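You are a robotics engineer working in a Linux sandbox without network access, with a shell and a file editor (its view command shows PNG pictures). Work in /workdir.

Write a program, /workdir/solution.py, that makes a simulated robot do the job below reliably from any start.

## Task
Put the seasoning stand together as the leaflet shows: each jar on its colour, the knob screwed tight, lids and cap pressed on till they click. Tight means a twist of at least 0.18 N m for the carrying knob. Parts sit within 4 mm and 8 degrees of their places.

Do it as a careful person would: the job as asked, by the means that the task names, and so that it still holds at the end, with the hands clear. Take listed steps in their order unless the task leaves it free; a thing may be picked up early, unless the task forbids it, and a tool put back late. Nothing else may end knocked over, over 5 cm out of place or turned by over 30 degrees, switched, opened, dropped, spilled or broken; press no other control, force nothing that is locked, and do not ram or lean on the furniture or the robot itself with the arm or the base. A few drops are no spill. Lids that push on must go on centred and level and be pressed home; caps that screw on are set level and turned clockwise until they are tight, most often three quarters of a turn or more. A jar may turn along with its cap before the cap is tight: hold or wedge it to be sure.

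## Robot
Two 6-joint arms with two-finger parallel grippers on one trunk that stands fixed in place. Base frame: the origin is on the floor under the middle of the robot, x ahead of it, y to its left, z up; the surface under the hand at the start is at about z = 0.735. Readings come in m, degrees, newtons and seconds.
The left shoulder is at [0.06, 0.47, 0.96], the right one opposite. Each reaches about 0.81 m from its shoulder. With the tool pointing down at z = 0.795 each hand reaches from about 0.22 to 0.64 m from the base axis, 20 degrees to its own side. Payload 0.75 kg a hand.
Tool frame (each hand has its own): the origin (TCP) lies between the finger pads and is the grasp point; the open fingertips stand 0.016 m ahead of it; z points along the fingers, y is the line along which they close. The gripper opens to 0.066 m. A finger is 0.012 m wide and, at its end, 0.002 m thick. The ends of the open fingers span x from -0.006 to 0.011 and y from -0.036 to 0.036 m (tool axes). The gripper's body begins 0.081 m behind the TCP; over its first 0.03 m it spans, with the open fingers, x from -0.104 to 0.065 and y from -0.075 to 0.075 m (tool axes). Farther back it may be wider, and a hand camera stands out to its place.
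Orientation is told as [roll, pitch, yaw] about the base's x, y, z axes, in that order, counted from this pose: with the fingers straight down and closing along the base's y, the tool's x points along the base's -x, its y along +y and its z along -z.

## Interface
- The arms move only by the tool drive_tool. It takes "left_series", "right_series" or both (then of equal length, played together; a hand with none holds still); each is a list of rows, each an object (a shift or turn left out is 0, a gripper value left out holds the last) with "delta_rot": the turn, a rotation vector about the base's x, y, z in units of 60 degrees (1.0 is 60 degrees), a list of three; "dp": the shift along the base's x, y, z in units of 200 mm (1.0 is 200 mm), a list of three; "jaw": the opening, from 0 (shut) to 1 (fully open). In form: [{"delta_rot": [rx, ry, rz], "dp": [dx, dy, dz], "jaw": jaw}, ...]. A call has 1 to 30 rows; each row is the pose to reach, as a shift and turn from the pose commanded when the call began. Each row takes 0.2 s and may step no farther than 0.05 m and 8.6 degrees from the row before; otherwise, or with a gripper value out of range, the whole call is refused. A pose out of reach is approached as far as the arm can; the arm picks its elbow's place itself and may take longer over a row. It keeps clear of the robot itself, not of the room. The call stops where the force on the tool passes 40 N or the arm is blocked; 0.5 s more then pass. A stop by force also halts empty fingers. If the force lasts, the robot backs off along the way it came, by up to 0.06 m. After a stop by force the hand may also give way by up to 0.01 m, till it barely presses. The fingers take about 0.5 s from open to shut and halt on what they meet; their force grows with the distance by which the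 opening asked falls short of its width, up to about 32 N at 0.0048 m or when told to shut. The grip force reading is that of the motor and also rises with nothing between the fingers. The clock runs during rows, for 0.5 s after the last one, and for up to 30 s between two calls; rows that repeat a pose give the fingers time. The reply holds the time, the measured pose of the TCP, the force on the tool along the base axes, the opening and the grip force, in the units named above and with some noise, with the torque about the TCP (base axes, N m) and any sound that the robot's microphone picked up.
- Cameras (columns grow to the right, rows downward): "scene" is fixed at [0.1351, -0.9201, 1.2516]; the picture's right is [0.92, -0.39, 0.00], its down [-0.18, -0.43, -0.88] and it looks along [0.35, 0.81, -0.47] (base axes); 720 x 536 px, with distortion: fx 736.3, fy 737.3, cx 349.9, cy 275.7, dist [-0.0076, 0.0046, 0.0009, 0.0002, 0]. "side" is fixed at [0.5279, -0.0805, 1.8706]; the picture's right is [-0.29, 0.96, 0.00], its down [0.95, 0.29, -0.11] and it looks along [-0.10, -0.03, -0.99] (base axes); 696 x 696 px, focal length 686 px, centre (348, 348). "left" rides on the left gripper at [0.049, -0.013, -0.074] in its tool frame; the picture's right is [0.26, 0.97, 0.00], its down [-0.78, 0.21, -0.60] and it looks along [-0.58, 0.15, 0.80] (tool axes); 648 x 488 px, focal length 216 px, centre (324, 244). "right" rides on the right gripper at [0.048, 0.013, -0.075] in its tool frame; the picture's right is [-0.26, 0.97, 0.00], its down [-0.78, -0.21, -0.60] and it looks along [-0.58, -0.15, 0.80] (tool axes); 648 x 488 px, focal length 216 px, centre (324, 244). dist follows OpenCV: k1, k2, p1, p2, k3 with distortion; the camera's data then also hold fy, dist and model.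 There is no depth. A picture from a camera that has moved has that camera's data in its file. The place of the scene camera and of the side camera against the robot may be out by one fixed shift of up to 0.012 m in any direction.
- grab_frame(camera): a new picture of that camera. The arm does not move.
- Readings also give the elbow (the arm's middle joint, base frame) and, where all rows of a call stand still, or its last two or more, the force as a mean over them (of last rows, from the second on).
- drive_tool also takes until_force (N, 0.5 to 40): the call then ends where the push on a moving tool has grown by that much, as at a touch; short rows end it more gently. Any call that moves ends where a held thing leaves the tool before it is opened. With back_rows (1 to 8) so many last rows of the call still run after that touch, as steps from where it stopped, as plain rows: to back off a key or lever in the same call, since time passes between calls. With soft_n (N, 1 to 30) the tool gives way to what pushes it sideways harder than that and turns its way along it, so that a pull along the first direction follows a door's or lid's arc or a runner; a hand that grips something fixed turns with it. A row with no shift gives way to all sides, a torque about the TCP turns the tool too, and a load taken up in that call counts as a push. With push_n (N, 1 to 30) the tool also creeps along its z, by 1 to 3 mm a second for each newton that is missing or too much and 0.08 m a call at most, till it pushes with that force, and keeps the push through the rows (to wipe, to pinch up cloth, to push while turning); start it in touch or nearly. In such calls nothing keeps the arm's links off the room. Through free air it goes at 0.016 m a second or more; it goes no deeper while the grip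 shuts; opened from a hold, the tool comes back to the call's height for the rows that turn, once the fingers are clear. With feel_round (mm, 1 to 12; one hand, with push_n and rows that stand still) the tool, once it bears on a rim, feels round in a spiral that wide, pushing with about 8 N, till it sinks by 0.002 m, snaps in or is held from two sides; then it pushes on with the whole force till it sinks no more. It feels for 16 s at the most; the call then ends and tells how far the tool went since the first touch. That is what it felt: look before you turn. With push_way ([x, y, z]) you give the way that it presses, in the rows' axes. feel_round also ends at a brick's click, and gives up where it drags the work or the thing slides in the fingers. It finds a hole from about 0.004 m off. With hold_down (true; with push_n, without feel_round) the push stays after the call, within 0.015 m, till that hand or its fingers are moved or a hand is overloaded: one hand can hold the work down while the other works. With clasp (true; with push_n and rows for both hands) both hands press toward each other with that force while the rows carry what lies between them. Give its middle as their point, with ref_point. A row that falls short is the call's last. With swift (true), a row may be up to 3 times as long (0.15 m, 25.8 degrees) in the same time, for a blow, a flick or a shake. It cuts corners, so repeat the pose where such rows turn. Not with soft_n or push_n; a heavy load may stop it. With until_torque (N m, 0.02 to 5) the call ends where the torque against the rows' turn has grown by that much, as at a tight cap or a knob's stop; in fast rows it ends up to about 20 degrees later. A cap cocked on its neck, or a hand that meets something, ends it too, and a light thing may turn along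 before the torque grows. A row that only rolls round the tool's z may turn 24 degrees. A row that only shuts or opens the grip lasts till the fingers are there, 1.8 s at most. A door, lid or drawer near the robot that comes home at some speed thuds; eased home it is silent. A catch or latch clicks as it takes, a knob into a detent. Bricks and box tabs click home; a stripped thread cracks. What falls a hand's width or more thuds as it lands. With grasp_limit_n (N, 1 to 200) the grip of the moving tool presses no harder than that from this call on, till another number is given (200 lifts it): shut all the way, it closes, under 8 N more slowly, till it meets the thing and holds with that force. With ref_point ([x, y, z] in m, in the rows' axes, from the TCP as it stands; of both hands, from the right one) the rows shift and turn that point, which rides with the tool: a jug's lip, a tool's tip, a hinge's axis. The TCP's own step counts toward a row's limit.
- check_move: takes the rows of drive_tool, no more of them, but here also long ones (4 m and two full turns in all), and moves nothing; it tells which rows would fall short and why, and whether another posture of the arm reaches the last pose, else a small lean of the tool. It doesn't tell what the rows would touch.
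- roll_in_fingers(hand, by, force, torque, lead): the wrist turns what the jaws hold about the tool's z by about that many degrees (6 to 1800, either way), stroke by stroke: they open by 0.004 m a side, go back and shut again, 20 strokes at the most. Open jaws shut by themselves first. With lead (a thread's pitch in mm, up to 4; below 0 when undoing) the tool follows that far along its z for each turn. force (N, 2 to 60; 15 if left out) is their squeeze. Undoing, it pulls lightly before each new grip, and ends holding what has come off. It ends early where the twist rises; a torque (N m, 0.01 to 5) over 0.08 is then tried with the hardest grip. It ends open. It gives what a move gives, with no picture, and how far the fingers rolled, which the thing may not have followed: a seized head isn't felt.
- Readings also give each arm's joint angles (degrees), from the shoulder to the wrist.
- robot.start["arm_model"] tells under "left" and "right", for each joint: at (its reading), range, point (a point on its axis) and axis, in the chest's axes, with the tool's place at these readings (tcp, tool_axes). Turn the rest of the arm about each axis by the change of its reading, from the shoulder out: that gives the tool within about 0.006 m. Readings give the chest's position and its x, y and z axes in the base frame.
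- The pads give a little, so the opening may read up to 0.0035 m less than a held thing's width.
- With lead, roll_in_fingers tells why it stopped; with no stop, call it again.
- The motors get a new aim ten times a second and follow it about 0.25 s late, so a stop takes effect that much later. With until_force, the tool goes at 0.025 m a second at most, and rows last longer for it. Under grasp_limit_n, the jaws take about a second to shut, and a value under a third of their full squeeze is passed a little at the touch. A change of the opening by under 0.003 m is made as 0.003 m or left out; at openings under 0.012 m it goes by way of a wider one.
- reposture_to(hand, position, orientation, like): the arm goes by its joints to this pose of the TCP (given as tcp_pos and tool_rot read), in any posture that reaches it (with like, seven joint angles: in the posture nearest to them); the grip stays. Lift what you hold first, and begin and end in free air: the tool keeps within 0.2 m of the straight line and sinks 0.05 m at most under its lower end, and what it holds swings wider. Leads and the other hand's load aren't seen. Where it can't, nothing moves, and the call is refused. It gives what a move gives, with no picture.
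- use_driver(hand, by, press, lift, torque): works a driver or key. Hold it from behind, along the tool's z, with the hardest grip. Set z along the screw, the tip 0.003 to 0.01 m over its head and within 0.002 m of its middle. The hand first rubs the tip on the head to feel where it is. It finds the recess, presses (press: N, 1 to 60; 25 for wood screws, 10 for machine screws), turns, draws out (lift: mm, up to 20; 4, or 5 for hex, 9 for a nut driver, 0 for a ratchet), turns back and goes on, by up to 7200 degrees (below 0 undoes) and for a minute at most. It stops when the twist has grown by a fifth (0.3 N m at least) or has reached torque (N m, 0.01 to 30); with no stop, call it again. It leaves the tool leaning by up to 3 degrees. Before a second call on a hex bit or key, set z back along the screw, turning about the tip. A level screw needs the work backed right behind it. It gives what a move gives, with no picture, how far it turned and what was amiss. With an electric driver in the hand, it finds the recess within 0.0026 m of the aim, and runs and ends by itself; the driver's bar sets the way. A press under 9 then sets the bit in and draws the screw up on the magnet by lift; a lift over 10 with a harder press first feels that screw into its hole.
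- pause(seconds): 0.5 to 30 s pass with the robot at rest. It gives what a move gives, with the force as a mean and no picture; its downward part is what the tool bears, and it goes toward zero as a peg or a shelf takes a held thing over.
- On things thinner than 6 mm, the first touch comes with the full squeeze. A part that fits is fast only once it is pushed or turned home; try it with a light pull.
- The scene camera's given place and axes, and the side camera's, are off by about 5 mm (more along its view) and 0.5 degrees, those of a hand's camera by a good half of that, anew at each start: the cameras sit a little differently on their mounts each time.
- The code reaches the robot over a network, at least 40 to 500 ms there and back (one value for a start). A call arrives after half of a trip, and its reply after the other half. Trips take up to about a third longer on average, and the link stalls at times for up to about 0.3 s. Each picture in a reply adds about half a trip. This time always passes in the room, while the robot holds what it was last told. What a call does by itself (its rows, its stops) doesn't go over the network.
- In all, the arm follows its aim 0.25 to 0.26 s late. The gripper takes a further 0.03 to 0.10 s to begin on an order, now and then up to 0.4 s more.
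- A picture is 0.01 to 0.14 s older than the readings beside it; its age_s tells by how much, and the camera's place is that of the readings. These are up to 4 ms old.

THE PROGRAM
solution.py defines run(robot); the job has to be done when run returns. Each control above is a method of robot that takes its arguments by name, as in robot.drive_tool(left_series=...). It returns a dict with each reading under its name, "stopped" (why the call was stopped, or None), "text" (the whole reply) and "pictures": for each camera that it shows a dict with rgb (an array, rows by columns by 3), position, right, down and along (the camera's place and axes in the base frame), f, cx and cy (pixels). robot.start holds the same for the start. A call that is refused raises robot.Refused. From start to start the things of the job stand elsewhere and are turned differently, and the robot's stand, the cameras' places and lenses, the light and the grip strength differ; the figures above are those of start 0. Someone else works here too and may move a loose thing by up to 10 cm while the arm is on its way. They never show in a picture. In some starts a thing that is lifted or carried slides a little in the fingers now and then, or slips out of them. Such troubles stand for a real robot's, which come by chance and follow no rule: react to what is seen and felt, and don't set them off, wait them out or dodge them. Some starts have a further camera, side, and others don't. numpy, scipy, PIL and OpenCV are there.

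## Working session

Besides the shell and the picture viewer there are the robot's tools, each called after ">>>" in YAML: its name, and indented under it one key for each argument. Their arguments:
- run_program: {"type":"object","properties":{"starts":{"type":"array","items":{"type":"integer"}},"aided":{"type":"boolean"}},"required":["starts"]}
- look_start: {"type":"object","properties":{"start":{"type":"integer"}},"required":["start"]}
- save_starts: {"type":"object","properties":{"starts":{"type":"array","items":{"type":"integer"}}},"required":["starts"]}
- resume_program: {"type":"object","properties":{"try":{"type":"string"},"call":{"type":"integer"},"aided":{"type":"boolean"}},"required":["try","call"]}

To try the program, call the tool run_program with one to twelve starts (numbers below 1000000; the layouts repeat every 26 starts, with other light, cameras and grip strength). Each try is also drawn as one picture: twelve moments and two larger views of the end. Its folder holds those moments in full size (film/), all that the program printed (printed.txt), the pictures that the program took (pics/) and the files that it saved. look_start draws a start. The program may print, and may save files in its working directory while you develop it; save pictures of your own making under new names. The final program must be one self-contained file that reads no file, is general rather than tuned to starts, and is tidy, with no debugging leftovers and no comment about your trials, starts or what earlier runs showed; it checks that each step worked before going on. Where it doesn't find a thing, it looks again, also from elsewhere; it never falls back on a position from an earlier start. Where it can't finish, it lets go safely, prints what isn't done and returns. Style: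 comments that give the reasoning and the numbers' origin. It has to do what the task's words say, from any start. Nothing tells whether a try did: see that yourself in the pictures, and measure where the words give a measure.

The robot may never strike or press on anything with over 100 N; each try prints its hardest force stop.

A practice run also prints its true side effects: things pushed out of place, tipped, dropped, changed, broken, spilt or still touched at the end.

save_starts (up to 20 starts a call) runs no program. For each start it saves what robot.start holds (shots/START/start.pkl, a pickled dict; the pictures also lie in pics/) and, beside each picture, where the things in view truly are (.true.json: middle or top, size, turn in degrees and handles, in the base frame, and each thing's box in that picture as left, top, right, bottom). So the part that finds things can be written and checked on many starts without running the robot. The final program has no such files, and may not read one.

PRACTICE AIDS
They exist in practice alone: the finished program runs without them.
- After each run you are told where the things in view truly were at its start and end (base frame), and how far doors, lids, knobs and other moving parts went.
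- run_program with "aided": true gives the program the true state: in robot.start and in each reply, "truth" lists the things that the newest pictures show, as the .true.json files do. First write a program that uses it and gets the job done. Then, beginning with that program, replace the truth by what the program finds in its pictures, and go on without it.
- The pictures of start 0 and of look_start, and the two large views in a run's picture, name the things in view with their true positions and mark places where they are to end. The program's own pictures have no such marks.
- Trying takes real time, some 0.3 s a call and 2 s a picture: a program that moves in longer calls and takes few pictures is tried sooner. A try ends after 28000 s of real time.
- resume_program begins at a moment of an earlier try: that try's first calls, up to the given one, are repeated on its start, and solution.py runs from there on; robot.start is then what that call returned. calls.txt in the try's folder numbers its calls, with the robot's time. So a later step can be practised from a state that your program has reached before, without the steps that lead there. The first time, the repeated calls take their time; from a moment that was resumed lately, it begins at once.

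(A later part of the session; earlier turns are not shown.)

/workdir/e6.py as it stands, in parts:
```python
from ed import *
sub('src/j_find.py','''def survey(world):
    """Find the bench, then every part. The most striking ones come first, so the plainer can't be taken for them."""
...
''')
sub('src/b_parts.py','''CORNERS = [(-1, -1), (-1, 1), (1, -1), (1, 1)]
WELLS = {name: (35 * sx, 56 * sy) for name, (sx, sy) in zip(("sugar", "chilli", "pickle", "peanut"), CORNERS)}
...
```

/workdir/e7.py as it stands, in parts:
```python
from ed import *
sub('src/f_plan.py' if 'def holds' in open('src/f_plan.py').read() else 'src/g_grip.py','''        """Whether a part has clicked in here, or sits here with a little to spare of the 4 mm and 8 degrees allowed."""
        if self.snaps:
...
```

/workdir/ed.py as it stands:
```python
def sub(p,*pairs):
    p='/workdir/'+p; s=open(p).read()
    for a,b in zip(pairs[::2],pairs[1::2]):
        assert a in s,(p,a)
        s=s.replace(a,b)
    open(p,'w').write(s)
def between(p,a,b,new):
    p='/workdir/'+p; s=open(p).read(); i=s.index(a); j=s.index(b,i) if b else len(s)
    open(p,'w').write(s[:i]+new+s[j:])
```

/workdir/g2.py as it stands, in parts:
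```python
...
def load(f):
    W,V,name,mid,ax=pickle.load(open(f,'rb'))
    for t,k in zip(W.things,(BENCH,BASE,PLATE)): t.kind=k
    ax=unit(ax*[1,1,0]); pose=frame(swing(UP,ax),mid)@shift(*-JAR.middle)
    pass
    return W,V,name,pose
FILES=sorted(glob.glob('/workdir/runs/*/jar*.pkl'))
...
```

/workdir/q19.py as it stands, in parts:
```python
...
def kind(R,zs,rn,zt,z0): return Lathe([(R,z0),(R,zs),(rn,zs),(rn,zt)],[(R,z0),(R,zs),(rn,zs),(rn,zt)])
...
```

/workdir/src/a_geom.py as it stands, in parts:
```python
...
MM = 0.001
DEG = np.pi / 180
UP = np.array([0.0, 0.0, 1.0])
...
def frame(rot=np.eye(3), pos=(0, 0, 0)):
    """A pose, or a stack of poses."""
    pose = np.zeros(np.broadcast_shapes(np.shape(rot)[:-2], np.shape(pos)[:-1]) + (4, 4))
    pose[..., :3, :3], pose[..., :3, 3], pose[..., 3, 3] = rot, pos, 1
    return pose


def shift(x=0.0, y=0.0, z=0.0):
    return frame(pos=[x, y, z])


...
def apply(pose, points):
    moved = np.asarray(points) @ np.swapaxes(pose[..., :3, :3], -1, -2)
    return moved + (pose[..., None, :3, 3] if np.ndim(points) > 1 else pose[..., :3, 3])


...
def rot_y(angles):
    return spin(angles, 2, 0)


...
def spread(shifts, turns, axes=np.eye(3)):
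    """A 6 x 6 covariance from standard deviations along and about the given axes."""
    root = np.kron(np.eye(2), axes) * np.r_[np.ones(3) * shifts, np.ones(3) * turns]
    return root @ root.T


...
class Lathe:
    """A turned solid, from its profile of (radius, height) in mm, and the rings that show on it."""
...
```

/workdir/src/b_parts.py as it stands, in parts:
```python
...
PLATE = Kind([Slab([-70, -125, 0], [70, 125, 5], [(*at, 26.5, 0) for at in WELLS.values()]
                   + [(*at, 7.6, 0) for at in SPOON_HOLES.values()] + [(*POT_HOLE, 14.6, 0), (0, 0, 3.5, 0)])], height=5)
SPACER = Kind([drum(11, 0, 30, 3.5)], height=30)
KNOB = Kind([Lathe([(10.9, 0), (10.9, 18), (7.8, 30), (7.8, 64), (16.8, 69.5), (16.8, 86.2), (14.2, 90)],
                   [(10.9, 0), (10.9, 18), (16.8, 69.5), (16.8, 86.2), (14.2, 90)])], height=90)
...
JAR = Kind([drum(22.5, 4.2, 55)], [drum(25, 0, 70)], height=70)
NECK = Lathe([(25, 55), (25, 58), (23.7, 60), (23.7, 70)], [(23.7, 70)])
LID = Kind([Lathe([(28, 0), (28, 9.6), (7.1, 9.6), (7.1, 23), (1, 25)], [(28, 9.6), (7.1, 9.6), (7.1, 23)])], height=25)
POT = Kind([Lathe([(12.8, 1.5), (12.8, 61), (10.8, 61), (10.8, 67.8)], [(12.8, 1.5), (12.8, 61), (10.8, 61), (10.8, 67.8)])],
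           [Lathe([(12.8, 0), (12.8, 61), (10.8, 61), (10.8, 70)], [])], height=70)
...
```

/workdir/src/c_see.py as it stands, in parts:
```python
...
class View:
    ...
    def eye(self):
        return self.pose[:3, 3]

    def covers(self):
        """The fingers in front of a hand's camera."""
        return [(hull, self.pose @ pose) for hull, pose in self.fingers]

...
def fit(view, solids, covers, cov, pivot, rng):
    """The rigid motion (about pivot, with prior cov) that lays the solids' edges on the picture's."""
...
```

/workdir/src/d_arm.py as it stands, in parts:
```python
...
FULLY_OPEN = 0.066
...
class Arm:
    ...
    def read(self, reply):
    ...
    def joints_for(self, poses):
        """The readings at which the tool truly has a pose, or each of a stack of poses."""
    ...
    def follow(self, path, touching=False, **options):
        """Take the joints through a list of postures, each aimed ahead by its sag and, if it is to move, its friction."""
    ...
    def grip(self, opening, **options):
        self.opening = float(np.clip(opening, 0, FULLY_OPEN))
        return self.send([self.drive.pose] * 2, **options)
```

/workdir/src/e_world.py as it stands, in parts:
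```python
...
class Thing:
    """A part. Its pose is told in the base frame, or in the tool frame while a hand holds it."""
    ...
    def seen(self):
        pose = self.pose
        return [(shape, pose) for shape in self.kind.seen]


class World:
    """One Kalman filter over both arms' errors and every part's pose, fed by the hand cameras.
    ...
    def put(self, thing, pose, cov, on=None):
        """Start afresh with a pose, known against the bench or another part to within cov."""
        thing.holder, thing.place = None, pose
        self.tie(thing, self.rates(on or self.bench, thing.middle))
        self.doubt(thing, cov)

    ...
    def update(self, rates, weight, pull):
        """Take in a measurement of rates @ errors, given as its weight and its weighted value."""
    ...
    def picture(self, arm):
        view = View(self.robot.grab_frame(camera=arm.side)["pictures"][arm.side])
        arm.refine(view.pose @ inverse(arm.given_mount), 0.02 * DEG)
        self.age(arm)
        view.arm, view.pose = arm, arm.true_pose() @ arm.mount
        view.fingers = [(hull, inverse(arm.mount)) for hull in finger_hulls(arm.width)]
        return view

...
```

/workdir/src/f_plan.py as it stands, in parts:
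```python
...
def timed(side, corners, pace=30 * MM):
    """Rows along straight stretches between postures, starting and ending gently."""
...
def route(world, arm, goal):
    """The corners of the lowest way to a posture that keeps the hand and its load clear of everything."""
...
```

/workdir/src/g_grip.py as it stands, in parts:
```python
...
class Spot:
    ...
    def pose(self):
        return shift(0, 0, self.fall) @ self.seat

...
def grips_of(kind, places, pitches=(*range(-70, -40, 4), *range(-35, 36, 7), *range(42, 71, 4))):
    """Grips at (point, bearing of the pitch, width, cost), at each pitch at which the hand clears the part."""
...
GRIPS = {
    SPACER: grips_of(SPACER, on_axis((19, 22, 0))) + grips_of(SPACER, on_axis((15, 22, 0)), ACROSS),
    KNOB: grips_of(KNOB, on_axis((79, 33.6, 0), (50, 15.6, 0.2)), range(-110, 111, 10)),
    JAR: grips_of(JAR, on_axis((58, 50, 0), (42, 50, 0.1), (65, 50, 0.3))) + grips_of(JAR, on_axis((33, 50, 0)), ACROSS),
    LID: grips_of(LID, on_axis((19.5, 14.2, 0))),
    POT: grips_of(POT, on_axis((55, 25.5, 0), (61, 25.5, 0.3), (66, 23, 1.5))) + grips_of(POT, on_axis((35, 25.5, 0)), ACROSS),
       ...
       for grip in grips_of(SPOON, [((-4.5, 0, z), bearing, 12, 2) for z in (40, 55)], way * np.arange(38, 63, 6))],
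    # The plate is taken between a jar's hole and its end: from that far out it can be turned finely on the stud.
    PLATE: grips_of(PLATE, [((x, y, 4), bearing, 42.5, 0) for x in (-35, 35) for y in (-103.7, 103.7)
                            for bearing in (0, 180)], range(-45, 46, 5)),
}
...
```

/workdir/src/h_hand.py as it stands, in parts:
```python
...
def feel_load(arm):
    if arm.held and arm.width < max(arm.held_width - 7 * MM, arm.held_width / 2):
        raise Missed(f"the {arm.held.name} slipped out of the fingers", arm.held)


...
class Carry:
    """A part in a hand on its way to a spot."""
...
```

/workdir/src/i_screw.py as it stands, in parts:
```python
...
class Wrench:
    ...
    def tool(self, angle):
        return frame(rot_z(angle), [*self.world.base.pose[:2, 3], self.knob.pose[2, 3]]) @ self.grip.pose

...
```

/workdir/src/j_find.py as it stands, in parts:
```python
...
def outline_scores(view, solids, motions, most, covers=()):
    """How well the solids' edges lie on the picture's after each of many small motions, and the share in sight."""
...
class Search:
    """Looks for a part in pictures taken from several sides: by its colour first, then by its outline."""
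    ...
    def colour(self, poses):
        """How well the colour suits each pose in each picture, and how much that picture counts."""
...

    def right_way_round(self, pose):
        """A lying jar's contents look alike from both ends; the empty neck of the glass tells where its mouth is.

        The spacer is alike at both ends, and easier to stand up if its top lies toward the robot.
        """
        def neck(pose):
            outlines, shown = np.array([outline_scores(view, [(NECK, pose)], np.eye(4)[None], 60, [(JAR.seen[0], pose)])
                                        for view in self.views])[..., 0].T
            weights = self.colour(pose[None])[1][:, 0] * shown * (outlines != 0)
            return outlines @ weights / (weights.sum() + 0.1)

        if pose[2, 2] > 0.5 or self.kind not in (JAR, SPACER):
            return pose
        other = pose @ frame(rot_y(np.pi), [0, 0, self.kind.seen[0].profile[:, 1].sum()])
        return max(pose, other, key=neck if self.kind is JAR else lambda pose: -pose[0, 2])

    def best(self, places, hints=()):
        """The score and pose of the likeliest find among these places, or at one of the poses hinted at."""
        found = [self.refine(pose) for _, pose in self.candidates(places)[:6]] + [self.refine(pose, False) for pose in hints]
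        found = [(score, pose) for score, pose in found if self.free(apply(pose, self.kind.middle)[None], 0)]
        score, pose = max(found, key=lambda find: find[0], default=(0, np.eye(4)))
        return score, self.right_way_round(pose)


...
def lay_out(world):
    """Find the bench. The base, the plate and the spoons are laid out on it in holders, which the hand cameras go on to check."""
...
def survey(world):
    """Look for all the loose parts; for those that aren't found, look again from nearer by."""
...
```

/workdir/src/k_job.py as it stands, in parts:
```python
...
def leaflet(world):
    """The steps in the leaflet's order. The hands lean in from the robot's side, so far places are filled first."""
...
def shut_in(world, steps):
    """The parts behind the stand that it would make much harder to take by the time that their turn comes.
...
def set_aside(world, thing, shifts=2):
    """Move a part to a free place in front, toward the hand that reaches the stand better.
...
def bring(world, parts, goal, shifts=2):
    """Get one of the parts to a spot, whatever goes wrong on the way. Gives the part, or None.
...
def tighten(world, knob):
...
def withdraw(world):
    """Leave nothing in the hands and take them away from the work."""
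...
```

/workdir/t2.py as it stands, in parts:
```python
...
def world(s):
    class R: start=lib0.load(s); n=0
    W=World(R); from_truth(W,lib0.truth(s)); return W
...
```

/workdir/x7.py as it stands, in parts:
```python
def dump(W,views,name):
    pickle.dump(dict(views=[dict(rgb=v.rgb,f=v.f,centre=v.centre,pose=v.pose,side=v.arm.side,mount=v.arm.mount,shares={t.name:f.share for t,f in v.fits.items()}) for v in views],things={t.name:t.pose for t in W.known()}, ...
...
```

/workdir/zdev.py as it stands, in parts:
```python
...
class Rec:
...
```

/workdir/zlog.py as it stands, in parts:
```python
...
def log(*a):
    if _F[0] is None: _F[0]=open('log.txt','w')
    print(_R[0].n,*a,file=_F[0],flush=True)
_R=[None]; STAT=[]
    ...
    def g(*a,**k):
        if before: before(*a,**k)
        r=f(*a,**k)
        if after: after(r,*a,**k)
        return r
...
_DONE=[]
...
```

```bash
cd /workdir && export OMP_NUM_THREADS=1 OPENBLAS_NUM_THREADS=1 && cat > e8.py <<'E'
from ed import *
sub('src/b_parts.py','NECK = Lathe([(25, 55), (25, 58), (23.7, 60), (23.7, 70)], [(23.7, 70)])','NECK = Lathe([(25, 55), (25, 59), (23, 62), (23, 69.5)], [(23, 69.5)])')
between('src/j_find.py','    def right_way_round(self, pose):','    def best(self','''    def right_way_round(self, pose):
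        """A lying jar's contents look alike from both ends; the empty neck of the glass tells where its mouth is.

        The neck is faint, so the contents are first fitted closely in each picture.
        The spacer is alike at both ends, and easier to stand up if its top lies toward the robot.
        """
        if pose[2, 2] > 0.5 or self.kind not in (JAR, SPACER):
            return pose
        body, middle = self.kind.seen[0], apply(pose, self.kind.middle)
        flip, votes = frame(rot_y(np.pi), [0, 0, body.profile[:, 1].sum()]), -pose[0, 2]
        if self.kind is JAR:
            cov, votes = spread(np.array([3, 3, 7]) * MM, 3 * DEG, pose[:3, :3]), 0
            for view, weight in zip(self.views, self.colour(pose[None])[1][:, 0]):
                fitted = fit(view, [(body, pose)], view.covers(), cov, middle, self.world.rng).motion @ pose
                for sign, end in ((1, fitted), (-1, fitted @ flip)):
                    votes += sign * weight * np.prod(outline_scores(view, [(NECK, end)], np.eye(4)[None], 60, [(body, end)]))
        return pose if votes >= 0 else pose @ flip

''')
sub('src/g_grip.py' if 'The plate is taken' in open('src/g_grip.py').read() else 'src/f_plan.py','''    PLATE: grips_of(PLATE, [((x, y, 4), bearing, 42.5, 0) for x in (-35, 35) for y in (-103.7, 103.7)
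                            for bearing in (0, 180)], range(-45, 46, 5)),''','''    # If it has fallen flat on the mat, only the very fingertips can take it.
    PLATE: grips_of(PLATE, [((x, y, z), bearing, 42.5, cost) for x in (-35, 35) for y in (-103.7, 103.7)
                            for bearing in (0, 180) for z, cost in ((4, 0), (8, 5))], range(-45, 46, 5)),''')
E
python e8.py && cat > g5.py <<'E'
from g2 import *
for f in FILES:
    W,V,name,pose0=load(f); W.rng=np.random.default_rng(1); S=Search(W,V,Thing(name,JAR,None)); s=''
    for off in (-10,0,10):
        for p in (pose0@shift(0,0,off*MM),flip(pose0@shift(0,0,off*MM))):
            s+='.' if S.right_way_round(p)[:3,2]@pose0[:3,2]>0 else 'X'
    print(s,end=' ')
E
python g5.py; cat > zdrop.py <<'E'
# ---- forced drops, to practise the recovery
_DROP={}; _JAW=[None]
_rc=Rec.__getattr__
def _rc2(s,k):
    f=_rc(s,k)
    def call(**kw):
        if _JAW[0] and k=='drive_tool':
            rows=kw.get('left_series') or kw['right_series']
            for r in rows[-2:]: r['jaw']=_JAW[0]
            _JAW[0]=None
        return f(**kw)
    return call
Rec.__getattr__=_rc2
_app=Carry.approach
def _app2(c):
    key=c.thing.name.split()[0] if c.thing.kind is not JAR else 'jar'
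    if key in _DROP and not _INREC[0]:
        _DROP[key]-=1
        if _DROP[key]<0:
            del _DROP[key]; a=c.arm; rng=_RNG[0]
            path=timed(a.side,route(c.world,a,a.joints_for(c.tool(c.spot.pose[:3,3]+c.spot.lift*UP))))[:29]
            k=int(rng.integers(3,8)) if rng.random()<0.7 else int(rng.integers(3,len(path)+1))
            _JAW[0]=min(1,(a.width+7*MM)/FULLY_OPEN); a.follow(path[:k],touching=True); log('RECOVER drop',c.thing.name,'row',k,'of',len(path),(c.thing.middle/MM).round())
            a.grip(0); feel_load(a)
    return _app(c)
Carry.approach=_app2
_INREC=[0]; _RNG=[None]; _recover=recover
def recover(*a):
    _INREC[0]+=1; STAT[:]=STAT[:1]*0
    try: return _recover(*a)
    finally: _INREC[0]-=1
def run(robot):
    R=_R[0]=Rec(robot); W=None; rng=_RNG[0]=np.random.default_rng(int(abs(sum(robot.start['left_joint angles']))*10))
    first=rng.choice(['spacer','plate','knob','none'])
    _DROP.update({first:0,'jar':rng.integers(0,4),'lid':rng.integers(1,4),'spoon':rng.integers(0,4),rng.choice(['pot','cap']):rng.integers(0,2)})
    out=[]
    try:
        W=World(R); lay_out(W); survey(W); steps=leaflet(W)
        for thing in shut_in(W, steps):
            if thing.place is not None and thing.middle[0] > W.base.pose[0, 3]: set_aside(W, thing)
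        for k,(text,parts,goal) in enumerate(steps):
            t=None
            if goal.on in W.stand:
                try:
                    t=bring(W,[p for p in parts if p not in _DONE],goal)
                    if t and t.kind is KNOB and not tighten(W,t): t=None
                except Missed: log(traceback.format_exc())
            if t and t.kind in (JAR,POT): W.put(t, goal.seat, spread([0.5 * MM, 0.5 * MM, 0.1 * MM], 0.1 * DEG), goal.on)
            _DONE.append(t)
            if not t:
                out.append(text); log('RECOVER FAILED',text)
                if k<2: break
        withdraw(W)
    except BaseException: log(traceback.format_exc()); print(traceback.format_exc()[-300:])
    pickle.dump(R.log,open('log.pkl','wb')); print('failed',out,'calls',R.n,'real',round(time.time()-R.t0),'cpu',round(time.process_time()))
E
./mk.sh zlog.py zdrop.py; python - <<'E'
from dev import *
import time
print(len(GRIPS[PLATE]),sum(g.cost>4.9 for g in GRIPS[PLATE]))
E
```

```text
...... ...... ...... ...... ...... ...... ...... ...... ...... ...... ...... ...... ...... ...... ...... ...... ...... ...... ...... ...... ...... ...... ...... ...... 2407 solution.py
288 152
```

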